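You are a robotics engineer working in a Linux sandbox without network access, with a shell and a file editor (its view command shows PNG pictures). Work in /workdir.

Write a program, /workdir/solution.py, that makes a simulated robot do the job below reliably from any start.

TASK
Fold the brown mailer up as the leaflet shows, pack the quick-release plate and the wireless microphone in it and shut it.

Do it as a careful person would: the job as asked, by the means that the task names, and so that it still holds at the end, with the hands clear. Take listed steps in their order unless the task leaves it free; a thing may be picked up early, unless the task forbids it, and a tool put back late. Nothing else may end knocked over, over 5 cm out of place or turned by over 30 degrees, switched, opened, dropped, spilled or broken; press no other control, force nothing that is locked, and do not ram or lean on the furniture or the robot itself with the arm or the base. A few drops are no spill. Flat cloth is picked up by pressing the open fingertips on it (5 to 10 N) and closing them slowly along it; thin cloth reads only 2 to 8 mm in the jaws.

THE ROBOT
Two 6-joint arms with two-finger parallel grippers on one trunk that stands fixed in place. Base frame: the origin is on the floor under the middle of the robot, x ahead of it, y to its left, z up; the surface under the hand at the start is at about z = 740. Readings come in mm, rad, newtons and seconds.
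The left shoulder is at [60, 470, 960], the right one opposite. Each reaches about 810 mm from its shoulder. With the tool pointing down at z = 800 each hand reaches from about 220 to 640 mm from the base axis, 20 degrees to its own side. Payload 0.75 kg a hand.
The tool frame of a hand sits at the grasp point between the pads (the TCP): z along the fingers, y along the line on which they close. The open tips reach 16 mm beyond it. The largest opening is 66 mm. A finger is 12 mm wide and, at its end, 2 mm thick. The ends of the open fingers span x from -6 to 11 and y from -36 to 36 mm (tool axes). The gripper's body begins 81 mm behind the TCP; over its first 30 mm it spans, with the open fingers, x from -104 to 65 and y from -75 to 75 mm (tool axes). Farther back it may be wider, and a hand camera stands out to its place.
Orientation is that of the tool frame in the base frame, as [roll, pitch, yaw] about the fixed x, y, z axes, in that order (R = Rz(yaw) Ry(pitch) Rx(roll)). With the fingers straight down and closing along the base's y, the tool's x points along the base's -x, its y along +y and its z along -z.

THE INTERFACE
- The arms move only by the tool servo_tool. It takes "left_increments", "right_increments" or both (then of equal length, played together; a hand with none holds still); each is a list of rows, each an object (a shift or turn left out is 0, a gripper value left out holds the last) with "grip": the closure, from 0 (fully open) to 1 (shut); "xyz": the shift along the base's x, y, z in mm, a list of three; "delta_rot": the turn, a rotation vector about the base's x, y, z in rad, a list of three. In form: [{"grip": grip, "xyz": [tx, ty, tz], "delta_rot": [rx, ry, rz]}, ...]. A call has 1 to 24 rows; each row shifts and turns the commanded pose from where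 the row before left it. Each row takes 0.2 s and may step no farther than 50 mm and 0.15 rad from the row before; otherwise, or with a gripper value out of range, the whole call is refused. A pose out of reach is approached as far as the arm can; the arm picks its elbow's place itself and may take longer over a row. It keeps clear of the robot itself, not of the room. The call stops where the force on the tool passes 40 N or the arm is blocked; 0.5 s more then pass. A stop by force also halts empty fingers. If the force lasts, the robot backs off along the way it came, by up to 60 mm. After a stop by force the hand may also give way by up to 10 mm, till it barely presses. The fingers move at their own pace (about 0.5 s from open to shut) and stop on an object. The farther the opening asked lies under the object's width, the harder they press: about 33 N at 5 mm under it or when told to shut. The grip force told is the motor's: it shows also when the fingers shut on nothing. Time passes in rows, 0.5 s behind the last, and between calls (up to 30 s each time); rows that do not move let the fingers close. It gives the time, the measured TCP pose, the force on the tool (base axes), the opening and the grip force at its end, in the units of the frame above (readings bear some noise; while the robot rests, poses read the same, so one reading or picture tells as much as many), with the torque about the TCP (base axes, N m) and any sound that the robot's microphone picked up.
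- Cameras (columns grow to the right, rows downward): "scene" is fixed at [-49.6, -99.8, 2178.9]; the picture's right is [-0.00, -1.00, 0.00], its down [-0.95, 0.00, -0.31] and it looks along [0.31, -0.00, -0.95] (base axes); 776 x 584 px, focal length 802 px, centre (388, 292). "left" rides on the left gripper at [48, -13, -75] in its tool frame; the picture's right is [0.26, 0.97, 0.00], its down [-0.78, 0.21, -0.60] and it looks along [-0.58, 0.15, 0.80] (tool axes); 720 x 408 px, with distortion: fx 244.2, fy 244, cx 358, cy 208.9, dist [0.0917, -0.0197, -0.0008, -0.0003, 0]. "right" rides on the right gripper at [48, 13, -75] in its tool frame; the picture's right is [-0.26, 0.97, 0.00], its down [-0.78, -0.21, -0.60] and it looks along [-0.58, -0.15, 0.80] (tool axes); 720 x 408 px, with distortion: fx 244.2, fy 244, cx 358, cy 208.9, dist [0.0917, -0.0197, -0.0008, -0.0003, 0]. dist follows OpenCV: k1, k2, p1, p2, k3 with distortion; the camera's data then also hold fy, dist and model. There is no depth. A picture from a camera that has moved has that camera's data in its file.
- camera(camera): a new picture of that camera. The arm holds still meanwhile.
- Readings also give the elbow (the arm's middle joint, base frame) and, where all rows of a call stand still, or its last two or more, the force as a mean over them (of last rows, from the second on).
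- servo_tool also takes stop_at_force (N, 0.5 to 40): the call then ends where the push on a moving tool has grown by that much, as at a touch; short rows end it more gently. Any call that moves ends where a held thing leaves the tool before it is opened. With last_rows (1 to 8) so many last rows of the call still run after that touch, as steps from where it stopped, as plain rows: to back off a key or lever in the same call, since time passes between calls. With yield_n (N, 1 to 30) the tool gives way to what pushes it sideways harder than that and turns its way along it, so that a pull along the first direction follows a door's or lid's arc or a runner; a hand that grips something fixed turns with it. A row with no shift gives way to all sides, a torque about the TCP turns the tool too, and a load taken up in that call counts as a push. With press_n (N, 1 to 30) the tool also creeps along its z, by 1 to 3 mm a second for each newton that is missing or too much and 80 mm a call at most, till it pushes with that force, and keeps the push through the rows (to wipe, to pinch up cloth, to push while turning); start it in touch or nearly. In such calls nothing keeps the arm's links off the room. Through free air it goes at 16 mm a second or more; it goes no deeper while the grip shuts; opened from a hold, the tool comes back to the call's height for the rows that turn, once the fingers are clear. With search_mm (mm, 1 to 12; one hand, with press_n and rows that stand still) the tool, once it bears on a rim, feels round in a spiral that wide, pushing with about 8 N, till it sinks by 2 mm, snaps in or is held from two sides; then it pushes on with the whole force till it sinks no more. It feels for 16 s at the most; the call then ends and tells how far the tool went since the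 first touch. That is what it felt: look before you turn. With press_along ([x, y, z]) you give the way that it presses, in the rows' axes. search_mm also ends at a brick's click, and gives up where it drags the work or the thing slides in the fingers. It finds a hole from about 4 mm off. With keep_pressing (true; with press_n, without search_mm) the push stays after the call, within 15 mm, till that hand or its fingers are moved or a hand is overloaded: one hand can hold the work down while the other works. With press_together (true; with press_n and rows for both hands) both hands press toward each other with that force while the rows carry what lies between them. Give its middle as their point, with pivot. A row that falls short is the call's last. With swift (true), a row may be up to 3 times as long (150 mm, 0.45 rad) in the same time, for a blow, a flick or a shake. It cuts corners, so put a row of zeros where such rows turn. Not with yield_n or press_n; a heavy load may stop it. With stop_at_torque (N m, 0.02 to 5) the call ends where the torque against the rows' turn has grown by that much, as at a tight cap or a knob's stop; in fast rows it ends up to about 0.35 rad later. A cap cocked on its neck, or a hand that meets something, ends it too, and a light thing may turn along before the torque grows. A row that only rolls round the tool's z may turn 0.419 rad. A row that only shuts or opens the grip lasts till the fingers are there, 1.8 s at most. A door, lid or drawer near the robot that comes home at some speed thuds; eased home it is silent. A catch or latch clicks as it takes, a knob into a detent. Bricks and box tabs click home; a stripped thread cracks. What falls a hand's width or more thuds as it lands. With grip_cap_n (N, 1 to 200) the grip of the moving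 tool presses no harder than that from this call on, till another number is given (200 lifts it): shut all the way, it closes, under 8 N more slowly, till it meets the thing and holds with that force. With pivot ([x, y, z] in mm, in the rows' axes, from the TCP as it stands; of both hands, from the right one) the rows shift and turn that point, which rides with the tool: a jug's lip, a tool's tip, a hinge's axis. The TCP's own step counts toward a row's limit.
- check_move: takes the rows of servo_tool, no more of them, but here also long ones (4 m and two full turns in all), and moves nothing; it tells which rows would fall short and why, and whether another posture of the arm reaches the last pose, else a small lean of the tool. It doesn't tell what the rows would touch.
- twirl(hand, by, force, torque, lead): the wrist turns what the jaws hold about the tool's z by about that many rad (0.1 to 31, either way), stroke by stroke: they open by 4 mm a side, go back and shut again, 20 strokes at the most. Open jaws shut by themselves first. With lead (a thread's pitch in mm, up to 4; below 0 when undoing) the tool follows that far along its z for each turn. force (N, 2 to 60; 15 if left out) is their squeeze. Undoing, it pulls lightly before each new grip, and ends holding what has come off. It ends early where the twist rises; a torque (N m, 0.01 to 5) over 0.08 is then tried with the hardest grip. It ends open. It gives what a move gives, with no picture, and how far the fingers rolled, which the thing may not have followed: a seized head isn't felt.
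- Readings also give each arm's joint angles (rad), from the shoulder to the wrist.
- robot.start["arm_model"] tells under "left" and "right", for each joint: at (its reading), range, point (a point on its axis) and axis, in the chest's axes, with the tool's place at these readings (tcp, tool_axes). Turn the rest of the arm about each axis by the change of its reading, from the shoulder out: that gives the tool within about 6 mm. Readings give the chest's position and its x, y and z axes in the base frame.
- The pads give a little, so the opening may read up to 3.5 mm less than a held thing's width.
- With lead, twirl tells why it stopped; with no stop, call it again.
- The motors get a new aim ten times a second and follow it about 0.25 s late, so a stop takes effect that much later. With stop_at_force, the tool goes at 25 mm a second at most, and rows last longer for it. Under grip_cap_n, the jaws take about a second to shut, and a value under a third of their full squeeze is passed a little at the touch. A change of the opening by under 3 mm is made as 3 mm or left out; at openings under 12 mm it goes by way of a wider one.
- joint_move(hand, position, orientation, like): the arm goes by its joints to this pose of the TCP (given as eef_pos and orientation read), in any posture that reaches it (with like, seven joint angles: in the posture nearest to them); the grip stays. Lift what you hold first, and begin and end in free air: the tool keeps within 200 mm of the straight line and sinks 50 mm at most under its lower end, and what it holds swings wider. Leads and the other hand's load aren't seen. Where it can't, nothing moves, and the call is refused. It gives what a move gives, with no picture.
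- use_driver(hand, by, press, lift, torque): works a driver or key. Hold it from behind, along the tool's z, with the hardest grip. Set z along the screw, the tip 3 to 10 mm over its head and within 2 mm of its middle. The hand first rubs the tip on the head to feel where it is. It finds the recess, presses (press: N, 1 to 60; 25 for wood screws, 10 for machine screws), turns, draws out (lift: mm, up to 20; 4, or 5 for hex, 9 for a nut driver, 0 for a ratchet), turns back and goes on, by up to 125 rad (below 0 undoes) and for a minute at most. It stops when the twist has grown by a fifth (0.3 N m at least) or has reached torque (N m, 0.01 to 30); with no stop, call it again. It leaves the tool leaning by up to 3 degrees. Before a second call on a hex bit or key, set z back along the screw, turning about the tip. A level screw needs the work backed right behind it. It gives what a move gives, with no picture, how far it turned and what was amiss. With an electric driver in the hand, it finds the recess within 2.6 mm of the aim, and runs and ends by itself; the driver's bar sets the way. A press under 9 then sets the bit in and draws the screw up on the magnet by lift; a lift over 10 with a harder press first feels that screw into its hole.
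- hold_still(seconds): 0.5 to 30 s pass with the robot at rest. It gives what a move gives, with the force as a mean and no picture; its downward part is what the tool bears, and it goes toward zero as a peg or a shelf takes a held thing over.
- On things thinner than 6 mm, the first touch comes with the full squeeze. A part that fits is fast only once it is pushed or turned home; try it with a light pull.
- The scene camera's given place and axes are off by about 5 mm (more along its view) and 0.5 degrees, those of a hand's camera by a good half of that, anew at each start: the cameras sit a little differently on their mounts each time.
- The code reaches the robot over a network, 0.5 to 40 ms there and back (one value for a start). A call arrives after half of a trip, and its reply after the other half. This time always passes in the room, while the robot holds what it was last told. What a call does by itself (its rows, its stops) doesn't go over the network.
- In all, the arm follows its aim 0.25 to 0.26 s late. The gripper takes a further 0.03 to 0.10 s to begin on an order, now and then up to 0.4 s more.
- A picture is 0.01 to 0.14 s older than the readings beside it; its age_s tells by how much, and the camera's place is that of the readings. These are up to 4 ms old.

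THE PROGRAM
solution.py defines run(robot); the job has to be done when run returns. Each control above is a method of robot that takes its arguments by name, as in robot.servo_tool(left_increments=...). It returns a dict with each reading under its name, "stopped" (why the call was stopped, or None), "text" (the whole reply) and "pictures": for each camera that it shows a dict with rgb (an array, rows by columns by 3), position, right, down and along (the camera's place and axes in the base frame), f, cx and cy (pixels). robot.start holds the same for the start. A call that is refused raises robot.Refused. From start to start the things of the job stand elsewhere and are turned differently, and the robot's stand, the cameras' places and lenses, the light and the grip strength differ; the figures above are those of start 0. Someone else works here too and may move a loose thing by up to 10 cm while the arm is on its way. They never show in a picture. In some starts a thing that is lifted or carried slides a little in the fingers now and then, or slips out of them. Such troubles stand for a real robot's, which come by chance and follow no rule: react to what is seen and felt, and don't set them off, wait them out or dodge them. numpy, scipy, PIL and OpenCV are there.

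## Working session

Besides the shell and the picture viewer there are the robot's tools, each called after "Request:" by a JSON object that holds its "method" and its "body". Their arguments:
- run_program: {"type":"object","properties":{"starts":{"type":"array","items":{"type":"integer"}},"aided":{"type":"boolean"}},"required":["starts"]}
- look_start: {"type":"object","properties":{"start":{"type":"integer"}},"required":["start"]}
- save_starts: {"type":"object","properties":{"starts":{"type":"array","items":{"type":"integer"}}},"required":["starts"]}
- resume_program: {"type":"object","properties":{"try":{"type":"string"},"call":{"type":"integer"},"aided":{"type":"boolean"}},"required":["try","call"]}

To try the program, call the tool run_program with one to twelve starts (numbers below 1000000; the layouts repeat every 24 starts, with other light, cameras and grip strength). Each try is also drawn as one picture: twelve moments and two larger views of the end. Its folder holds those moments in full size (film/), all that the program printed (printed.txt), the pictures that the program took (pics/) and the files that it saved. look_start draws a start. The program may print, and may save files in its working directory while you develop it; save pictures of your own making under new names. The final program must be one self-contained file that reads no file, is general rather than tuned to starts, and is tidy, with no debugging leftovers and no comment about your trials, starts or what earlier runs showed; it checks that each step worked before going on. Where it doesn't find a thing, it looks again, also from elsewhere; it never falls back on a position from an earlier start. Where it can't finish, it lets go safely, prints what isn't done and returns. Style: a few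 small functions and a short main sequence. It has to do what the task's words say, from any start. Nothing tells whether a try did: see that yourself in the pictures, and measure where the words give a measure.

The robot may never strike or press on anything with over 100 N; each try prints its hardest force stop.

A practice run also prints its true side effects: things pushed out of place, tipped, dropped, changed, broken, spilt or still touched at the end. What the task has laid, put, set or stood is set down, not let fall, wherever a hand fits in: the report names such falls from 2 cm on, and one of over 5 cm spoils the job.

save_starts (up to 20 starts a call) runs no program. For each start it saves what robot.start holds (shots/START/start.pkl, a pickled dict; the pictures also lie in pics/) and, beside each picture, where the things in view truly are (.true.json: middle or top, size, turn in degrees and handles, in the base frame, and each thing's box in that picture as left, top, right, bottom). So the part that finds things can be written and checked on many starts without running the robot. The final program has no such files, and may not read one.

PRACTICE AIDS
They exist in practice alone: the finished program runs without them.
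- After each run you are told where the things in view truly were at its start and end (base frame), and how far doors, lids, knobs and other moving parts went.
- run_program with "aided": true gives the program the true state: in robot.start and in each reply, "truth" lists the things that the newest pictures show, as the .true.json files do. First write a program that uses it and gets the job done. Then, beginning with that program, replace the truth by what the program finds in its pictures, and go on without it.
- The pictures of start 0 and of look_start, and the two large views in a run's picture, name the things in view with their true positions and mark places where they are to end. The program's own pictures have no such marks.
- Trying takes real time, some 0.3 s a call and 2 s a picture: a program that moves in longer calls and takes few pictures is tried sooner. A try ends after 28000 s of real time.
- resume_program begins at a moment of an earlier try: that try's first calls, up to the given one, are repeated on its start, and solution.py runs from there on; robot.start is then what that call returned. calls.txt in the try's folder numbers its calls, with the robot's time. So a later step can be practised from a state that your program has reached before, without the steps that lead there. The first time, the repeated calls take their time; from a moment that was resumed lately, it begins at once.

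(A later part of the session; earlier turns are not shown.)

```bash
cd /workdir && ls && ls runs | tail -20 && wc -l src/*.py
```

```text
L.pkl
S.pkl
crop.py
design.py
design2.py
design3.py
dev
ed.py
geo.py
log.txt
maps.py
mk.sh
mkcases.py
mkpar.py
mkvar.py
mock.py
mock2.py
mock3.py
mock4.py
mock5.py
pics
pt.py
r2.py
rolls.py
runs
shots
smoke.py
solution.py
src
start0
t1.py
t10.py
t11.py
t12.py
t13.py
t14.py
t15.py
t16.py
t17.py
t18.py
t19.py
t2.py
t20.py
t21.py
t22.py
t23.py
t24.py
t25.py
t26.py
t27.py
t28.py
t29.py
t3.py
t30.py
t31.py
t32.py
t33.py
t34.py
t35.py
t36.py
t4.py
t5.py
t6.py
t7.py
t8.py
t9.py
tr.py
v
084_start194
084_start195
084_start196
084_start197
084_start198
084_start199
084_start200
084_start91
085_start135
085_start154
085_start162
085_start184
085_start186
085_start201
085_start202
085_start203
085_start204
085_start205
085_start206
085_start91
   66 src/a_base.py
  273 src/b_arm.py
  133 src/c_things.py
  323 src/d_see.py
  712 src/e_steps.py
   34 src/f_main.py
   16 src/x_survey.py
 1557 total
```

```bash
cd /workdir && rm -rf /tmp/src_085 && cp -r src /tmp/src_085 && cat src/a_base.py src/b_arm.py src/c_things.py
```

```text
"""Folds a one-piece card mailer, packs a quick-release plate and a microphone in it and shuts it.

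The flat blank serves as the target on which arms and cameras are calibrated. After that a jointed
model of the mailer is fitted to the edges in the pictures, to aim each fold and to check it.
Lengths are in mm and forces in N; folds and tool leans are in degrees, joints and yaws in rad.
"""
from collections import namedtuple
from contextlib import suppress
from functools import partial
from itertools import accumulate, combinations, product, starmap

import cv2
import numpy as np
from scipy.linalg import block_diag
from scipy.ndimage import gaussian_filter1d
from scipy.optimize import least_squares
from scipy.spatial.transform import Rotation

HANDS = ("left", "right")
SIDE = {"left": 1, "right": -1}
TABLE = 740.0
JAWS = 66.0
X, Y, Z = np.eye(3)
NONE = np.zeros(3)


class Snag(Exception):
    """Something did not go as it should."""


def unit(v):
    return np.asarray(v, float) / np.linalg.norm(v, axis=-1, keepdims=True)


def cos(degrees):
    return np.cos(np.radians(degrees))


def sin(degrees):
    return np.sin(np.radians(degrees))


def blend(a, b, t):
    return a + (b - a) * t


def wrap(angle, period=2 * np.pi):
    return (angle + period / 2) % period - period / 2


def rotation(vector):
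    return cv2.Rodrigues(np.asarray(vector, float))[0]


def turn(axis, degrees):
    return rotation(axis * np.radians(degrees))


def turn_between(a, b):
    return Rotation.from_matrix(b @ a.T).as_rotvec()


def tool_axes(pointing, closing):
    z = unit(pointing)
    y = unit(closing - z * (closing @ z))
    return np.c_[np.cross(y, z), y, z]


# ---------------------------------------------------------------- arms

Pose = namedtuple("Pose", "place axes gap push", defaults=(JAWS, NONE))

JOINTS = [0, 1, 3, 4, 5, 6]
WRIST = 200.0
COMPLIANCE = np.array([7, 2.8, 3.3, 10, 11, 10]) * 1e-6
SAG = np.array([0, 2.8, 1.4, 0, 0, 0]) * 1e-3
FRICTION = np.array([3.7, 2.6, 3.2, 3.5, 5, 3.5]) * 1e-3
MASSES = np.array([0, 0.8, 0.35, 0.4, 0.1, 0.85])
ZEROS, FLEX, SHIFT, LEAN, LENS_SHIFT, LENS_TURN = (slice(*s) for s in ((0, 6), (6, 10), (10, 13), (13, 15), (15, 18), (18, 21)))


def read_pose(reply, hand):
    return np.array(reply[hand + "_eef_pos"]), Rotation.from_euler("xyz", reply[hand + "_orientation"]).as_matrix()


def camera_axes(picture):
    return np.c_[picture["right"], picture["down"], picture["along"]]


def between(a, b, t):
    axes = rotation(t * turn_between(a.axes, b.axes)) @ a.axes
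    return Pose(blend(a.place, b.place, t), axes, blend(a.gap, b.gap, t), blend(a.push, b.push, t))


def gravity_torques(points, axes, tool):
    centres = np.r_[(points[:5] + points[1:]) / 2, [points[4] + tool @ [-15, 0, 110]]]
    moments = np.cumsum((MASSES[:, None] * centres)[::-1], axis=0)[::-1]
    levers = moments - np.cumsum(MASSES[::-1])[::-1, None] * points
    return 9.81e-3 * (axes[:, 1] * levers[:, 0] - axes[:, 0] * levers[:, 1])


class Arm:
    """One arm: its kinematics as read, its calibrated errors and what it was last told."""

    sizes = np.repeat([0.04, 0.004, 0.015, 6, 0.01, 3, 0.005], [6, 2, 2, 3, 2, 3, 3])

    def __init__(self, hand, start):
        model, chest = start["arm_model"][hand], np.array(start["chest position"])
        self.zero, axes, points, self.limits = (np.array(model[key])[JOINTS] for key in ("at", "axis", "point", "range"))
        self.axes, self.points = unit(axes), points + chest
        self.tool = np.array(model["tcp"]) + chest, Rotation.from_matrix(np.array(model["tool_axes"]).T).as_matrix()
        self.twists = np.zeros((6, 4, 4))
        self.twists[:, :3, :3] = np.cross(np.eye(3), self.axes[:, None])
        self.twists[:, :3, 3] = np.cross(self.points, self.axes)
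        self.told = place, tool = read_pose(start, hand)
        picture = start["pictures"][hand]
        self.lens = (picture["position"] - place) @ tool, tool.T @ camera_axes(picture)
        self.errors = np.zeros(len(self.sizes))
        self.rise = 0.0
        self.rest_at(np.array(start[hand + "_joint angles"])[JOINTS], JAWS)

    def rest_at(self, q, gap, way=0):
        self.q = self.bent = q
        self.way = np.zeros(6) + way
        self.goal = Pose(*self.tool_pose(q), gap)

    def forward(self, q):
        """The tool's place and axes and the joints' points and axes, as the motors tell them."""
        a = (q - self.zero)[:, None, None]
        steps = np.eye(4) + np.sin(a) * self.twists + (1 - np.cos(a)) * (self.twists @ self.twists)
        links = np.array(list(accumulate(steps, np.matmul)))
        turns, shifts = links[:, :3, :3], links[:, :3, 3]
        points = np.einsum("nij,nj->ni", turns, self.points) + shifts
        return turns[5] @ self.tool[0] + shifts[5], turns[5] @ self.tool[1], points, np.einsum("nij,nj->ni", turns, self.axes)

    def inverse(self, place, tool, q):
        """The readings nearest to q for a pose as read, and by how much they miss it."""
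        for _ in range(60):
            p, r, points, axes = self.forward(q)
            miss = np.r_[place - p, WRIST * turn_between(r, tool)]
            if np.abs(miss).max() < 0.02:
                break
            jacobian = np.c_[np.cross(axes, p - points), WRIST * axes]
            step = np.linalg.solve(jacobian @ jacobian.T + 25 * np.eye(6), jacobian @ miss)
            q = np.clip(q + step * min(1, 0.4 / np.abs(step).max()), *self.limits.T)
        return q, np.abs(miss).max()

    def corrected(self, q, errors):
        _, tool, points, axes = self.forward(q)
        flex = errors[FLEX] * gravity_torques(points, axes, tool)[1:5]
        place, tool, points, _ = self.forward(q + errors[ZEROS] + np.r_[0, flex, 0])
        lean = rotation(np.r_[errors[LEAN], 0])
        return lean @ (place - points[1]) + points[1] + errors[SHIFT], lean @ tool

    def tool_pose(self, q):
        place, tool = self.corrected(q, self.errors)
        return place - self.rise * Z, tool

    def camera_pose(self, q, errors):
        place, tool = self.corrected(q, errors)
        return place + tool @ (self.lens[0] + errors[LENS_SHIFT]), tool @ rotation(errors[LENS_TURN]) @ self.lens[1]

    def solve(self, pose, q):
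        """The readings nearest to q at which the tool truly has this pose, and by how much they miss it."""
        for _ in range(3):
            (place, tool), (p, r, _, _) = self.tool_pose(q), self.forward(q)
            q, miss = self.inverse(p + pose.place - place, pose.axes @ tool.T @ r, q)
        return q, miss

    def loads(self, q):
        _, tool, points, axes = self.forward(q)
        return np.r_[1, gravity_torques(points, axes, tool)[1:3], 1, 1, 1]

    def command(self, pose):
        """The joint command that reaches the pose and pushes as asked, in spite of sag and friction."""
        self.goal, self.q = pose, self.solve(pose, self.q)[0]
        place, tool, points, axes = self.forward(self.q)
        bent = self.q + COMPLIANCE * (np.cross(axes, place + 12 * tool[:, 2] - points) @ pose.push)
        self.way, self.bent = np.clip(self.way + (bent - self.bent) / 0.002, -1, 1), bent
        return bent + (self.way * FRICTION - SAG) * self.loads(self.q)

    def row(self, command, gap):
        place, tool = self.forward(command)[:2]
        shift, spin = place - self.told[0], turn_between(self.told[1], tool)
        shift, spin = shift / max(1, np.linalg.norm(shift) / 49), spin / max(1, np.linalg.norm(spin) / 0.149)
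        self.told = self.told[0] + shift, rotation(spin) @ self.told[1]
        return {"xyz": shift.tolist(), "delta_rot": spin.tolist(), "grip": float(np.clip(1 - gap / JAWS, 0, 1))}

    def rows_to(self, pose, step, squeeze):
        goal, norm = self.goal, np.linalg.norm
        return int(np.ceil(max(1, norm(pose.place - goal.place) / step, norm(turn_between(goal.axes, pose.axes)) / 0.1,
                               abs(pose.gap - goal.gap) / squeeze, norm(pose.push - goal.push) / 8)))

    def room(self, path, q):
        """How far the joints stay from their limits and from the stretched wrist along a path."""
        least = 0.5
        for (a, b), t in product(zip(path, path[1:]), (1 / 3, 2 / 3, 1)):
            q, miss = self.inverse(*between(a, b, t)[:2], q)
            least = min(least, abs(q[4]) - 0.1, (q - self.limits[:, 0]).min(), (self.limits[:, 1] - q).min())
            if miss > 1:
                return least - 1
        return least

    def posture(self, path):
        """The readings at the first pose of a path that leave most room for the rest of it."""
        seeds = (np.r_[self.q[:3], wrist] for wrist in product((-1.5, 1.5), (1, -1), (-2, 0, 2)))
        found = {tuple(q.round(1)): q for q, miss in (self.solve(path[0], seed) for seed in seeds) if miss < 1}
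        if not found:
            raise Snag("a pose is out of reach")
        return max(found.values(), key=lambda q: self.room(path, q) - 0.02 * np.abs(q - self.q).sum())


def standby(hand, pose):
    """The pose with the wrist drawn back to where the tool may swing freely."""
    return Pose(np.array([340, 340 * SIDE[hand], 1090]) + WRIST * pose.axes[:, 2], pose.axes, pose.gap)


class Rig:
    """Moves both arms. Paths are given as {hand: [Pose, ...]}."""

    def __init__(self, robot):
        self.robot, self.reply = robot, robot.start
        self.arms = {hand: Arm(hand, robot.start) for hand in HANDS}
        self.post = Post(robot.start["pictures"]["scene"])
        self.working, self.heard, self.certainty = set(), "", None

    def reading(self, hand):
        return self.arms[hand].inverse(*read_pose(self.reply, hand), np.array(self.reply[hand + "_joint angles"])[JOINTS])[0]

    def offset(self, hand):
        """How far the tool stands from where it should be."""
        arm = self.arms[hand]
        return arm.tool_pose(self.reading(hand))[0] - arm.goal.place

    def width(self, hand):
        return self.reply[hand + "_width"]

    def take_in(self, reply):
        """Keeps the readings of a move and returns why it ended early, if it did."""
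        self.reply = reply
        self.heard += reply.get("heard") or ""
        return reply.get("stopped") or next((key for key in reply if "reach" in key), None)

    def halt(self, reason):
        for hand, arm in self.arms.items():
            arm.told = read_pose(self.reply, hand)
            arm.rest_at(self.reading(hand), arm.goal.gap)
        raise Snag(reason)

    def order(self, hand, command):
        arm = self.arms[hand]
        place, tool = arm.forward(command)[:2]
        stop = self.take_in(self.robot.joint_move(hand=hand, position=place.tolist(), like=np.insert(command, 2, 0).tolist(),
                                                  orientation=Rotation.from_matrix(tool).as_euler("xyz").tolist()))
        arm.told = place, tool
        if stop:
            self.halt(stop)

    def swing(self, hand, q, halvings=2):
        """Goes by the joints, in halves if the whole way is refused."""
        arm = self.arms[hand]
        try:
            self.order(hand, q)
        except self.robot.Refused as refusal:
            if not halvings:
                raise Snag(f"the {hand} arm finds no way") from refusal
            self.swing(hand, (arm.q + q) / 2, halvings - 1)
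            self.swing(hand, q, halvings - 1)
        else:
            arm.rest_at(q, arm.goal.gap, np.sign(q - arm.q))

    def move(self, paths, step=12, squeeze=JAWS, cap=None):
        """Leads the hands along their paths together, by at most `step` and `squeeze` mm a row."""
        rows = {hand: [] for hand in paths}
        for poses in zip(*paths.values()):
            count = max(self.arms[hand].rows_to(pose, step, squeeze) for hand, pose in zip(paths, poses))
            for hand, pose in zip(paths, poses):
                arm = self.arms[hand]
                steps = [between(arm.goal, pose, (k + 1) / count) for k in range(count)]
                rows[hand] += [(arm.command(p), p.gap) for p in steps]
        while any(rows.values()):
            done = self.play({hand: part[:24] for hand, part in rows.items()}, {"grip_cap_n": cap} if cap else {})
            rows = {hand: part[done:] for hand, part in rows.items()}

    def play(self, rows, options):
        """Sends one call and returns how many of its rows were run."""
        increments = {hand + "_increments": [self.arms[hand].row(*row) for row in part] for hand, part in rows.items()}
        stop = self.take_in(self.robot.servo_tool(**increments, **options))
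        if not stop:
            return 24
        if "left the tool" not in stop:
            self.halt(stop)
        done = int(stop.split("row ")[1].split()[0].strip(":"))
        with suppress(self.robot.Refused):
            for hand, part in rows.items():
                self.order(hand, part[done - 1][0])
            return done
        self.halt(stop)

    def enter(self, paths):
        """Brings hands from standby to the first poses of their paths."""
        for hand, path in paths.items():
            self.swing(hand, self.arms[hand].posture([standby(hand, path[0])] + path))
        self.working.update(paths)
        self.move({hand: path[:1] for hand, path in paths.items()}, step=40)

    def rest(self, hands=HANDS):
        ends = {hand: standby(hand, self.arms[hand].goal) for hand in HANDS if hand in hands}
        self.move({hand: [end, end._replace(gap=JAWS)] for hand, end in ends.items()}, step=40)
        self.working -= set(ends)

    def withdraw(self):
        """Lets go and draws the working hands back to standby, in several goes if they are caught."""
        for _, hand in product(range(3), HANDS):
            if hand in self.working:
                place, axes = self.arms[hand].goal[:2]
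                loose = Pose(place, axes, min(JAWS, self.width(hand) + 20))
                with suppress(Snag):
                    self.move({hand: [loose, loose, loose._replace(place=place - 60 * axes[:, 2] + 40 * Z)]}, step=16, cap=200)
                    self.rest(hand)

    def pinch(self, paths):
        """Shuts the jaws at the given poses and makes sure that card is between them."""
        self.move({hand: 3 * path for hand, path in paths.items()}, squeeze=10)
        if min(map(self.width, paths)) < 0.8:
            raise Snag("the jaws have missed the card")

    def touch(self, paths):
        """Feels for what lies at the ends of the paths, and corrects the arms' heights by it."""
        self.move({hand: path[:-1] for hand, path in paths.items()})
        for _ in range(3):
            self.move({hand: [path[-1]._replace(place=path[-1].place - 3 * Z)] for hand, path in paths.items()}, step=8)
            heights = {hand: np.clip(self.offset(hand)[2] - 3, -4, 4) for hand in paths}
            for hand, height in heights.items():
                arm = self.arms[hand]
                arm.rise += height
                arm.goal = arm.goal._replace(place=arm.goal.place - height * Z)
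            if min(heights.values()) > -2:
                return


# ---------------------------------------------------------------- things

Panel = namedtuple("Panel", "parent hinge axis outline")
Aim = namedtuple("Aim", "tip axes gap finger push", defaults=(0, 0, NONE))


def mirrored(half):
    return half + [(-u, v) for u, v in half[::-1] if u]


def slab(width, length):
    return {"base": Panel(None, NONE, X, mirrored([(width / 2, length / 2), (width / 2, -length / 2)]))}


def mailer_panels():
    """The flat blank, with u to the right and v toward the lid. Outlines run clockwise."""
    panels = slab(196.4, 123)
    panels["front"] = Panel("base", -61.5 * Y, -X, mirrored([(95, -61.5), (95, -124.3), (10, -124.3), (7, -117.2), (0, -114.3)]))
    panels["back"] = Panel("base", 61.5 * Y, X, mirrored([(95, 124.5), (95, 61.5)]))
    panels["lid"] = Panel("back", 124.5 * Y, X, mirrored([(87.3, 244.3), (87.3, 124.5)]))
    panels["tuck"] = Panel("lid", 244.3 * Y, X, mirrored([(61, 301.7), (69, 300), (75.5, 295.5), (79.8, 289), (81.3, 281), (81.3, 244.3)]))
    ear = [(95, 124), (128, 120), (151.5, 106), (151.5, 68), (148.5, 65.3), (95, 65.3)]
    wing = [(87.3, 237.3), (140.2, 219), (140.2, 176), (130, 161.5), (120.5, 150), (108.5, 137), (98, 130), (87.3, 127)]
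    inner = [(168, 59), (228, 55), (228, 45), (231, 43), (231, 23), (228, 21)]
    for side, out in (("left ", -1), ("right ", 1)):
        for name, parent, outline in (
                ("front ear", "front", [(u, -v) for u, v in ear[::-1]]), ("back ear", "back", ear), ("wing", "lid", wing),
                ("outer", "base", [(98.2, 63.5), (161.3, 63.5), (161.3, -63.5), (98.2, -63.5)]),
                ("top", side + "outer", [(161.3, 59), (168, 59), (168, -59), (161.3, -59)]),
                ("inner", side + "top", inner + [(u, -v) for u, v in inner[::-1]])):
            panels[side + name] = Panel(parent, out * outline[0][0] * X, -out * Y, [(out * u, v) for u, v in outline[::out]])
    return panels


def edge_samples(outline, spacing=6):
    """Points along an outline, each with the direction of its edge."""
    corners = np.c_[outline, np.zeros(len(outline))]
    for a, b in zip(corners, np.roll(corners, -1, axis=0)):
        length = np.linalg.norm(b - a)
        count = int(max(1, (length - 4) / spacing)) * (length > 7)
        for k in range(count):
            yield a + unit(b - a) * (2 + (length - 4) * (k + 0.5) / count), unit(b - a)


def card_contrast(step):
    return step @ [0.83, 0.67, -1.25]


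def blue_contrast(step):
    return step @ [-0.5, 0, 0.5]


def dark_contrast(step):
    return step @ [-0.2, -0.2, -0.2]


class Thing:
    """Flat panels hinged to each other, and where and how they are believed to lie.

    `contrast` tells how much a step in log colour, from outside to inside, looks like the thing's outline.
    `marks` are the outlines of pale patches printed on its top, `plains` those of plain patches beside them.
    """

    def __init__(self, name, panels, thickness, contrast, marks=(), plains=()):
        self.name, self.panels, self.thickness, self.contrast = name, panels, thickness, contrast
        self.marks, self.plains, self.pose, self.misses = marks, plains, np.zeros(3), []
        self.folds = dict.fromkeys(panels, 0.0)
        samples = [(k, *sample) for k, panel in enumerate(panels.values()) for sample in edge_samples(panel.outline)]
        samples += [(0, point + Z * thickness / 2, -along) for mark in marks for point, along in edge_samples(mark)]
        self.owners, self.samples, self.tangents = map(np.array, zip(*samples))
        self.printed = self.samples[:, 2] > 0
        self.chart = np.full((640, 640), -1, np.int16)
        for k, panel in enumerate(panels.values()):
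            cv2.fillPoly(self.chart, [np.int32(16 * (np.array(panel.outline) + 320))], k, shift=4)

    def frames(self):
        """For each panel, the turn and the shift that take it from the flat to where it is."""
        frames = {None: (rotation(self.pose[2] * Z), np.r_[self.pose[:2], TABLE + self.thickness / 2])}
        for name, panel in self.panels.items():
            axes, origin = frames[panel.parent]
            folded = axes @ turn(panel.axis, self.folds[name])
            frames[name] = folded, origin + (axes - folded) @ panel.hinge
        return tuple(map(np.array, zip(*list(frames.values())[1:])))

    def points(self):
        axes, origins = self.frames()
        return np.einsum("nij,nj->ni", axes[self.owners], self.samples) + origins[self.owners]

    def first_hits(self, eye, points):
        """Which panel (or -1) the rays from the eye through the points meet first, and how far beyond the points."""
        axes, origins = self.frames()
        starts, rays = np.einsum("ki,kij->kj", eye - origins, axes)[:, None], unit(points - eye) @ axes
        depths = -starts[..., 2] / (rays[..., 2] + 1e-9)
        u, v, _ = np.clip(starts + depths[..., None] * rays + 320.5, 0, 639).astype(int).transpose(2, 0, 1)
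        depths[(self.chart[v, u] != np.arange(len(axes))[:, None]) | (depths < 0)] = np.inf
        nearest = depths.min(axis=0)
        return np.where(np.isinf(nearest), -1, depths.argmin(axis=0)), nearest - np.linalg.norm(points - eye, axis=1)

    def edges(self, eye):
        """The samples that lie on edges seen from the eye: their numbers, places and directions, and which are outline."""
        (axes, origins), points = self.frames(), self.points()
        normals = axes[self.owners, :, 2]
        tangents = np.einsum("nij,nj->ni", axes[self.owners], self.tangents)
        outward, rays = np.cross(normals, tangents), unit(points - eye)
        facing = np.sum(rays * normals, axis=1, keepdims=True)
        across = unit(np.cross(rays, tangents)) * np.sign(facing)
        rims = points + normals * (np.sign(np.sum(across * normals, axis=1)) * ~self.printed)[:, None] * self.thickness / 2
        behind, depth = self.first_hits(eye, rims + 2 * across)
        parallel, apart = (np.abs(np.sum(axes[behind, :, 2] * v, axis=1)) for v in (normals, points - origins[behind]))
        flush = (behind >= 0) & (parallel > 0.96) & (apart < 8)
        seen = (self.first_hits(eye, points - 2 * outward)[0] == self.owners) & (depth > -6) & ~flush & (np.abs(facing[:, 0]) > 0.1)
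        seen |= self.printed
        return np.flatnonzero(seen), rims[seen], tangents[seen], across[seen], ((behind < 0) | self.printed)[seen]

    def paths(self, hands, *aims, pose=None):
        """Turns aims for the right fingertips, in the thing's frame, into paths. The left hand mirrors them."""
        x, y, yaw = self.pose if pose is None else pose

        def reach(aim, side):
            frame = rotation(yaw * Z) * [-side, 1, 1]
            place = aim.tip - aim.axes @ [4, aim.finger * aim.gap / 2, 16]
            return Pose(frame @ place + [x, y, TABLE], frame @ aim.axes * [1, -side, 1], aim.gap, frame @ aim.push)
        return {hand: [reach(aim, SIDE[hand]) for aim in aims] for hand in HANDS if hand in hands}


def make_things():
    marks = [mirrored([(17, -14.5), (17, -19.5)]), mirrored([(16, 21), (16, 9)])]
    plains = [mirrored([(20, 4), (20, -9)]), *([(u - 3, 24), (u + 3, 24), (u + 3, -24), (u - 3, -24)] for u in (-26, 26))]
    return (Thing("the mailer", mailer_panels(), 3, card_contrast),
            {"left": Thing("the quick-release plate", slab(50, 90), 17, blue_contrast),
             "right": Thing("the microphone", slab(46, 50), 18, dark_contrast, marks, plains)})
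```

```bash
cd /workdir && for s in 135 186 154 162 184 91 201 202 203 204 205 206; do echo "== $s"; ls runs/085_start$s | head -0; grep -n -i -E "pack|again|snag|slip" runs/085_start$s/log.txt | cut -c1-230 | head -8; done
```

```text
== 135
156:# packL call 475 t 773.2
165:    . 491 pack l[0,-1,2] 
166:    . 493 pack l[-1,2,-4] 
167:  pack 0.93 
168:# packR call 494 t 802.2
177:    . 510 pack r[-1,2,1] 
178:    . 512 pack r[2,-1,-2] 
179:  pack 0.71 
== 186
149:# packL call 449 t 740.1
158:    . 465 pack l[-2,-2,4] 
159:    . 467 pack l[-1,0,-4] 
160:  pack 0.93 
161:# packR call 468 t 769.1
170:    . 484 pack r[-1,3,0] 
171:    . 486 pack r[0,-1,-5] 
172:  pack 0.88 
== 154
15:  SNAG park the microphone is not where it should be
166:# packL call 547 t 862.3
175:    . 563 pack l[-1,-1,0] 
176:    . 565 pack l[-3,0,-4] 
177:  pack 0.93 
178:# packR call 566 t 890.5
187:    . 582 pack r[-1,2,-1] 
188:    . 584 pack r[0,-1,-4] 
== 162
154:# packL call 454 t 729.9
163:    . 470 pack l[-2,-2,1] 
164:    . 472 pack l[-1,1,-3] 
165:  pack 0.93 
166:# packR call 473 t 758.4
175:    . 489 pack r[-1,2,0] 
176:    . 491 pack r[0,-2,-5] 
177:  pack 0.80 
== 184
153:# packL call 456 t 742.3
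156:  SNAG pack a finger has landed on the quick-release plate
168:    . 521 pack l[-2,-1,2] 
169:    . 523 pack l[0,1,-3] 
170:  pack 0.93 
171:# packR call 524 t 817.0
180:    . 540 pack r[-2,1,2] 
181:    . 542 pack r[0,-2,-3] 
== 91
162:# packL call 509 t 818.3
171:    . 525 pack l[-2,-1,1] 
172:    . 527 pack l[-2,-1,-4] 
173:  pack 0.93 
174:# packR call 528 t 846.1
183:    . 544 pack r[0,-1,-2] 
184:    . 546 pack r[-1,0,-2] 
185:  pack 0.80 
== 201
149:# packL call 448 t 745.5
158:    . 464 pack l[0,-1,2] 
159:    . 466 pack l[-1,0,-2] 
160:  pack 0.93 
161:# packR call 467 t 774.0
170:    . 483 pack r[-2,3,1] 
171:    . 485 pack r[-2,-1,-3] 
172:  pack 0.73 
== 202
154:# packL call 470 t 747.5
163:    . 486 pack l[0,-3,-1] 
164:    . 488 pack l[-3,2,-5] 
165:  pack 0.91 
166:# packR call 489 t 777.6
175:    . 505 pack r[0,1,1] 
176:    . 507 pack r[-3,1,-2] 
177:  pack 0.84 
== 203
9:  SNAG park the item is not in the fingers
161:# packL call 494 t 772.2
170:    . 510 pack l[0,-2,3] 
171:    . 512 pack l[-2,-1,-2] 
172:  pack 0.93 
173:# packR call 513 t 800.1
182:    . 529 pack r[-2,3,2] 
183:    . 531 pack r[-2,0,-3] 
== 204
147:# packL call 433 t 681.2
156:    . 449 pack l[-1,-2,0] 
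157:    . 451 pack l[-1,1,-3] 
158:  pack 0.93 
159:# packR call 452 t 708.4
168:    . 468 pack r[-1,2,1] 
169:    . 470 pack r[0,0,-4] 
170:  pack 0.73 
== 205
9:  SNAG park the item is not in the fingers
156:# packL call 473 t 730.6
165:    . 489 pack l[-1,-1,0] 
166:    . 491 pack l[-1,0,-1] 
167:  pack 0.93 
168:# packR call 492 t 758.0
177:    . 508 pack r[-2,2,2] 
178:    . 510 pack r[-2,2,-2] 
== 206
159:# packL call 507 t 807.2
168:    . 523 pack l[-1,-2,1] 
169:    . 525 pack l[-1,1,-2] 
170:  pack 0.93 
171:# packR call 526 t 835.9
174:  SNAG pack a finger has landed on the microphone
186:    . 591 pack r[-2,2,1] 
187:    . 593 pack r[-1,-3,-2] 
```

```bash
cd /workdir && export OMP_NUM_THREADS=1 OPENBLAS_NUM_THREADS=1 && cat src/[a-f]_*.py > solution.py && cp solution.py v/final_086.py && python3 smoke.py 0 1 2>&1 | tail -8; wc solution.py; cat src/d_see.py
```

```text
The mailer is folded, packed and shut.
calls 415
 1541  9432 73332 solution.py


# ---------------------------------------------------------------- seeing

FINGERS = ([(0, 105), (295, 125), (300, 170), (190, 385), (150, 408), (0, 408)],
           [(425, 165), (460, 160), (600, 245), (720, 262), (720, 408), (465, 408)])
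GRIPPER = [(0, 0, 0, 15), (0, 35, -10, 25), (0, -35, -10, 25), (0, 40, -50, 35), (0, -40, -50, 35), (0, 50, -90, 35),
           (0, -50, -90, 35), (45, 0, -85, 28), (0, 0, -125, 50), (-80, 0, -125, 42), (0, 0, -175, 42)]

PLATFORM = 180, 830
CELL = 2.5
GRID = np.stack(np.meshgrid(np.arange(20, 860, CELL), np.arange(-650, 650, CELL)), axis=-1)

Edges = namedtuple("Edges", "numbers pixels normals strength")


class Post:
    """The fixed camera and its calibrated errors."""

    sizes = np.array([6, 6, 12, 0.01, 0.01, 0.01])

    def __init__(self, picture):
        self.place, self.axes, self.errors = picture["position"], camera_axes(picture), np.zeros(6)

    def camera_pose(self, _, errors):
        return self.place + self.axes @ errors[:3], self.axes @ rotation(errors[3:])


def arm_balls(arm, q):
    """Balls (x, y, z, radius) that cover an arm."""
    points, (place, axes), gripper = arm.forward(q)[2], arm.tool_pose(q), np.array(GRIPPER, float)
    links = np.r_[np.linspace(points[1], points[2], 8), np.linspace(points[2], points[4], 8)]
    return np.r_[np.c_[links, np.full(len(links), 48)], np.c_[gripper[:, :3] @ axes.T + place, gripper[:, 3]]]


class View:
    """A picture, where its camera truly is and what the robot hides in it. Hand pictures need open jaws."""

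    def __init__(self, rig, camera):
        self.picture = picture = rig.robot.camera(camera=camera)["pictures"][camera]
        smooth = cv2.GaussianBlur(picture["rgb"].astype(np.float32), (0, 0), 0.7)
        self.colour = 0.9 * np.log(smooth + 12) - 0.3 * np.log(272 - smooth)
        self.hidden = np.pad(np.zeros(np.subtract(self.colour.shape[:2], 6), np.uint8), 3, constant_values=1)
        self.balls = np.concatenate([arm_balls(arm, arm.q) for hand, arm in rig.arms.items() if hand != camera])
        self.mount, self.q, self.nudge = rig.arms.get(camera, rig.post), None, np.zeros(6)
        if camera in HANDS:
            tool = camera_axes(picture) @ self.mount.lens[1].T
            self.q = self.mount.inverse(picture["position"] - tool @ self.mount.lens[0], tool, self.mount.q)[0]
            for outline in FINGERS:
                cv2.fillPoly(self.hidden, [np.int32([(360 + SIDE[camera] * (x - 360), y) for x, y in outline])], 1)
        self.reset()

    def reset(self):
        self.calibrated, self.nudge[:] = self.mount.camera_pose(self.q, self.mount.errors), 0

    def pose(self):
        return self.calibrated[0] + self.nudge[:3], rotation(self.nudge[3:]) @ self.calibrated[1]

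    def project(self, points):
        (eye, axes), lens = self.pose(), self.picture
        local = (points - eye) @ axes
        x, y = (local[:, :2] / np.maximum(local[:, 2], 0.4 * np.linalg.norm(local, axis=1))[:, None]).T
        k1, k2, p1, p2, k3 = lens.get("dist", np.zeros(5))
        r = x * x + y * y
        gain = 1 + r * (k1 + r * (k2 + r * k3))
        x, y = x * gain + 2 * p1 * x * y + p2 * (r + 2 * x * x), y * gain + p1 * (r + 2 * y * y) + 2 * p2 * x * y
        return np.c_[lens["cx"] + lens["f"] * x, lens["cy"] + lens.get("fy", lens["f"]) * y]

    def shows(self, points):
        """Which points lie in the picture with no part of the robot before them."""
        eye, axes = self.pose()
        rays, centres = unit(points - eye), self.balls[:, :3] - eye
        along = np.clip(rays @ centres.T, 0, np.linalg.norm(points - eye, axis=1)[:, None])
        clear = np.sum(centres ** 2, axis=1) - 2 * along * (rays @ centres.T) + along ** 2 > self.balls[:, 3] ** 2
        past_platform = blend(points[:, 0], eye[0], (PLATFORM[1] - points[:, 2]) / (eye[2] - points[:, 2])) > PLATFORM[0]
        return clear.all(axis=1) & past_platform & (rays @ axes[:, 2] > 0.45) & ~self.hides(self.project(points))

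    def hides(self, pixels):
        x, y = np.clip(pixels + 0.5, 0, np.subtract(self.hidden.shape[::-1], 1)).astype(int).T
        return self.hidden[y, x].T > 0

    def read(self, pixels):
        return cv2.remap(self.colour, pixels.astype(np.float32), None, cv2.INTER_LINEAR, borderMode=cv2.BORDER_REPLICATE)

    def edges(self, thing, reach):
        """How much the picture looks like the thing's edges, each half pixel up to `reach` from where they should be."""
        numbers, rims, tangents, across, outline = thing.edges(self.pose()[0])
        shown = self.shows(rims) if len(rims) else np.zeros(0, bool)
        if not shown.any():
            return Edges(numbers[shown], np.zeros((0, 2)), np.zeros((0, 2)), np.zeros((0, 4 * reach + 1)))
        pixels = self.project(rims[shown])
        along = unit(self.project((rims + tangents)[shown]) - pixels)
        normals = along[:, ::-1] * [1, -1]
        normals *= np.sign(np.sum((self.project((rims + across)[shown]) - pixels) * normals, axis=1))[:, None]
        line = pixels[:, None] + normals[:, None] * np.arange(-reach - 3, reach + 3.1, 0.5)[:, None]
        colours = sum(self.read(line + k * along[:, None]) for k in (-1, 0, 1)) / 3
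        steps = -8 * gaussian_filter1d(colours, 2, axis=1, order=1)
        strength = np.where(outline[shown, None], thing.contrast(steps), 0.6 * np.abs(steps[..., 1]))
        strength[cv2.dilate(np.uint8(self.hides(line)), np.ones((1, 7))) > 0] = 0
        return Edges(numbers[shown], pixels, normals, np.clip(strength[:, 6:-6], 0, None))


def edge_system(views, thing, knobs, reach):
    """The edge strengths of all views, and how many pixels each edge moves when a knob is turned by its size."""
    edges = [view.edges(thing, reach) for view in views]

    def positions():
        points = thing.points()
        return np.concatenate([np.sum(view.project(points[e.numbers]) * e.normals, axis=1) for view, e in zip(views, edges)])
    before, columns = positions(), []
    for values, key, size in knobs:
        values[key] += size / 100
        columns.append(100 * (positions() - before))
        values[key] -= size / 100
    return np.concatenate([e.strength for e in edges]), np.array(columns).T


def turn_knobs(knobs, amounts):
    for (values, key, size), amount in zip(knobs, amounts):
        values[key] += size * amount
    return amounts


def search(views, thing, knobs, reach=45):
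    """Turns the knobs, by up to a few of their sizes, to where the most edges fall on the model's."""
    strength, motion = edge_system(views, thing, knobs, reach)
    if not len(strength):
        return np.zeros(len(knobs))
    strength = np.pad(np.minimum(cv2.dilate(strength, np.ones((1, 7))), 0.25), ((0, 0), (1, 1)))
    random = np.random.default_rng(0)
    tries = 0.7 * random.normal(size=(3000, len(knobs)))
    for _ in range(8):
        columns = np.clip(np.rint(2 * (tries @ motion.T + reach)) + 1, 0, 4 * reach + 2).astype(int)
        scores = strength[np.arange(len(motion)), columns].sum(axis=1) - 0.15 * np.sum(tries ** 2, axis=1)
        best = tries[np.argsort(-scores)[:60]]
        a, b, c = best[random.integers(60, size=(3, 1200))]
        tries = np.r_[best, a + (b - c) / 2 + 0.02 * random.normal(size=a.shape)]
    return turn_knobs(knobs, best[0])


def refine(views, thing, knobs, turned=0):
    """Settles the knobs on the nearest edges. Returns each sample's support (0 to 1) and the information on the knobs."""
    turned = turned + np.zeros(len(knobs))
    for spread in (4, 3, 2, 1.5, 1.2, 1):
        reach = int(3 * spread)
        strength, motion = edge_system(views, thing, knobs, reach)
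        offsets = np.linspace(-reach, reach, 4 * reach + 1)[1:-1]
        before, middle, after = strength[:, :-2], strength[:, 1:-1], strength[:, 2:]
        merit = ((middle >= before) & (middle > after)) * np.minimum(middle, 0.3) * np.exp(-(offsets / spread) ** 2 / 4.5)
        peak = np.arange(len(merit)), merit.argmax(axis=1)
        misses = offsets[peak[1]] + np.clip((before - after) / (before - 2 * middle + after - 1e-9), -1, 1)[peak] / 4
        weights = (merit[peak] > 0) * np.clip((middle[peak] - 0.04) / 0.12, 0, 1) / (1 + (misses / spread) ** 2) ** 2
        information = motion.T @ (motion * weights[:, None]) + np.eye(len(knobs))
        turned += turn_knobs(knobs, np.linalg.solve(information, motion.T @ (weights * misses) - turned))
    return weights, information


def from_above(views, height):
    """Each picture laid onto the grid at a height over the table, and which of the grid's points it shows."""
    points = np.c_[GRID.reshape(-1, 2), np.full(GRID.size // 2, TABLE + height)]
    for view in views:
        shown = view.shows(points) & (unit(points - view.pose()[0])[:, 2] < -0.35)
        yield view.read(view.project(points).reshape(GRID.shape)), cv2.erode(np.uint8(shown).reshape(GRID.shape[:2]), disc(5))


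def disc(radius):
    return cv2.getStructuringElement(cv2.MORPH_ELLIPSE, (2 * round(radius / CELL) + 1,) * 2)


def outline_scores(views, thing, tolerance, yaws):
    """How well the outline of a flat thing shows, for each yaw and each point of the grid."""
    maps, cover = np.zeros((16, *GRID.shape[:2]), np.float32), 1
    for colour, shown in from_above(views, thing.thickness / 2):
        by_y, by_x = np.gradient(cv2.GaussianBlur(colour, (0, 0), 0.8), CELL, axis=(0, 1))
        for k in range(16):
            strength = thing.contrast(-9 * (cos(22.5 * k) * by_x + sin(22.5 * k) * by_y))
            maps[k] += cv2.dilate(np.float32(shown * np.clip(strength, 0, 0.25)), disc(tolerance)) * shown
        cover += shown
    thing.pose[:] = 0
    _, rims, _, across, outline = thing.edges(1e5 * Z)
    rims, facings = rims[outline][::2, :2] / CELL, np.degrees(np.arctan2(across[:, 1], across[:, 0]))[outline][::2]
    margin = int(np.linalg.norm(rims, axis=1).max()) + 1
    maps = np.pad(maps / cover, ((0, 0), (margin, margin), (margin, margin)))
    for yaw in yaws:
        corners = margin + np.rint(rims @ turn(Z, yaw)[:2, :2].T).astype(int)
        yield sum(maps[round((facing + yaw) / 22.5) % 16, j:j + cover.shape[0], i:i + cover.shape[1]]
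                  for (i, j), facing in zip(corners, facings))


def print_scores(views, thing, yaws):
    """How well the pale marks on a thing's top stand out, for each yaw and each point of the grid."""
    pale, cover = 0, 1
    for colour, shown in from_above(views, thing.thickness):
        pale += shown * np.minimum(cv2.morphologyEx(colour.mean(axis=2), cv2.MORPH_TOPHAT, disc(9)), 0.25)
        cover += shown

    def mean(patch, yaw):
        inside = cv2.fillPoly(np.zeros((41, 41), np.float32), [np.int32(16 * (20 + patch @ turn(Z, yaw)[:2, :2].T / CELL))], 1, shift=4)
        return cv2.filter2D(pale / cover, -1, inside / inside.sum())
    for yaw in yaws:
        plain = np.max([mean(patch, yaw) for patch in thing.plains], axis=0)
        yield np.sqrt(np.prod([np.maximum(mean(mark, yaw) - plain, 0) for mark in thing.marks], axis=0))


def places(views, thing, tolerance, count):
    """The best scores of a flat thing anywhere on the table, each with its pose."""
    yaws = np.linspace(-180, 180, max(36, int(np.abs(thing.samples).max() / 3)), endpoint=False)
    scores = np.array(list(outline_scores(views, thing, tolerance, yaws)))
    if thing.marks:
        scores *= 0.02 + np.array(list(print_scores(views, thing, yaws)))
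    for _ in range(count):
        k, j, i = np.unravel_index(scores.argmax(), scores.shape)
        yield scores[k, j, i], np.r_[GRID[j, i], np.radians(yaws[k])]
        scores[:, np.linalg.norm(GRID - GRID[j, i], axis=2) < 50] = 0


def sightings(views, blank, doubt):
    """Where each camera is by its own picture of the flat blank, and the weights of that finding."""
    sizes = doubt * np.repeat([15, 0.05], 3)
    for view in views:
        knobs = [(view.nudge, k, size) for k, size in enumerate(sizes)]
        support, information = refine([view], blank, knobs, search([view], blank, knobs))
        if support.sum() > max(25, 0.35 * len(support)):
            spread = np.linalg.inv(information) * np.outer(sizes, sizes) + np.diag(np.repeat([0.4, 0.0015], 3) ** 2)
            yield view, *view.pose(), np.linalg.cholesky(np.linalg.inv(spread)).T


def calibrate(rig, views, blank):
    """Finds the errors of arms and cameras, and the blank's place, that explain all pictures together."""
    mounts = [*rig.arms.values(), rig.post]
    sizes = np.concatenate([mount.sizes for mount in mounts] + [(50, 50, 0.2)])
    cuts = np.cumsum([len(mount.sizes) for mount in mounts])
    x = before = np.concatenate([mount.errors for mount in mounts] + [NONE]) / sizes
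    prior = block_diag(np.eye(cuts[-1]) if rig.certainty is None else rig.certainty, np.eye(3))

    def misfits(x):
        *errors, moved = np.split(x * sizes, cuts)
        back, centre = rotation(-moved[2] * Z), np.r_[blank.pose[:2], TABLE]
        yield prior @ (x - before)
        for view, place, axes, weight in found:
            p, r = view.mount.camera_pose(view.q, errors[mounts.index(view.mount)])
            miss = weight @ np.r_[back @ (p - centre - moved * [1, 1, 0]) + centre - place, turn_between(axes, back @ r)]
            yield miss * np.sqrt(np.log1p(miss @ miss / 24) / (miss @ miss / 24 + 1e-12))
    for doubt in (1, 0.3):
        found = list(sightings(views, blank, doubt))
        result = least_squares(lambda x: np.concatenate(list(misfits(x))), x, method="lm", ftol=1e-4)
        *errors, moved = np.split(result.x * sizes, cuts)
        blank.pose += moved
        x = np.r_[result.x[:-3], NONE]
        for mount, part in zip(mounts, errors):
            mount.errors = part
        for view in views:
            view.reset()
    for arm in rig.arms.values():
        arm.rise = 0.0
        arm.rest_at(arm.q, arm.goal.gap, arm.way)
    rig.certainty = np.linalg.cholesky(np.linalg.inv(np.linalg.inv(result.jac.T @ result.jac)[:-3, :-3])).T
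    return [sighting[0] for sighting, miss in zip(found, result.fun[len(x):].reshape(-1, 6)) if miss @ miss < 16]


def pose_knobs(thing, shift, spin):
    return [(thing.pose, k, size) for k, size in enumerate((shift, shift, spin))]


def share(weights):
    return weights.sum() / (len(weights) + 10)


def fit(views, thing, shift, spin, others=()):
    """Moves a thing onto its edges near where it is believed to lie. Returns the share of them that show."""
    knobs = pose_knobs(thing, shift, spin)
    search(views, thing, knobs, 30)
    return share(refine(views, thing, pose_knobs(thing, shift / 2, spin / 2) + list(others))[0])


def locate(views, item, avoid):
    """Finds an item anywhere on the table but at the places to avoid."""
    fits = [(0, *item.pose)]
    for score, item.pose[:] in list(places(views, item, 6, 3 + len(avoid))):
        if all(np.linalg.norm((item.pose - place)[:2]) > 45 for place in avoid):
            fits.append((score * fit(views, item, 10, 0.15), *item.pose))
    item.pose[:] = max(fits)[1:]


def agreement(view, thing):
    """The share of the thing's edges that one picture shows about where they should be."""
    strength = view.edges(thing, 3).strength
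    return np.sum(strength.max(axis=1) > 0.08) / (len(strength) + 3)


def support(views, thing):
    """The evidence for the thing as it is believed to lie: edges that show count for it, missing ones against."""
    strength = np.concatenate([view.edges(thing, 2).strength for view in views]) * np.exp(-np.linspace(-1, 1, 9) ** 2 / 2)
    return np.sum(np.clip(strength.max(axis=1) / 0.16, 0, 1) - 0.4)


def scan(views, box, name, angles):
    """Sets one fold to the angle that the pictures support best."""
    scores = []
    for angle in angles:
        box.folds[name] = angle
        scores.append(support(views, box))
    box.folds[name] = angles[np.argmax(scores)]


def roam(view, thing):
    """Poses that one picture suggests for a thing that has been pushed and turned a good way."""
    for thing.pose[:] in thing.pose + np.outer(np.linspace(-0.75, 0.75, 7), Z):
        for shift in (45, 15):
            search([view], thing, pose_knobs(thing, shift, 0.07), 70)
        yield thing.pose.copy()


def track(views, box, changed):
    """Follows the mailer's place and folds. The changed folds are looked for over their whole range."""
    folds = [(box.folds, name, 3) for name in box.panels if name != "base" and "top" not in name]
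    if fit(views, box, 12, 0.05, folds) < 0.35:
        candidates = [box.pose.copy(), *roam(views[-1], box), *(pose for _, pose in places(views, box, 12, 2))]
        box.pose[:] = max((fit(views, box, 12, 0.05), *box.pose) for box.pose[:] in candidates)[1:]
    for name in changed:
        scan(views, box, name, np.arange(0, 121, 2.0))
    nudges = [(view.nudge, k, size) for view in views for k, size in enumerate(np.repeat([0.7, 0.002], 3))]
    return share(refine(views, box, pose_knobs(box, 5, 0.02) + folds + nudges)[0])
```

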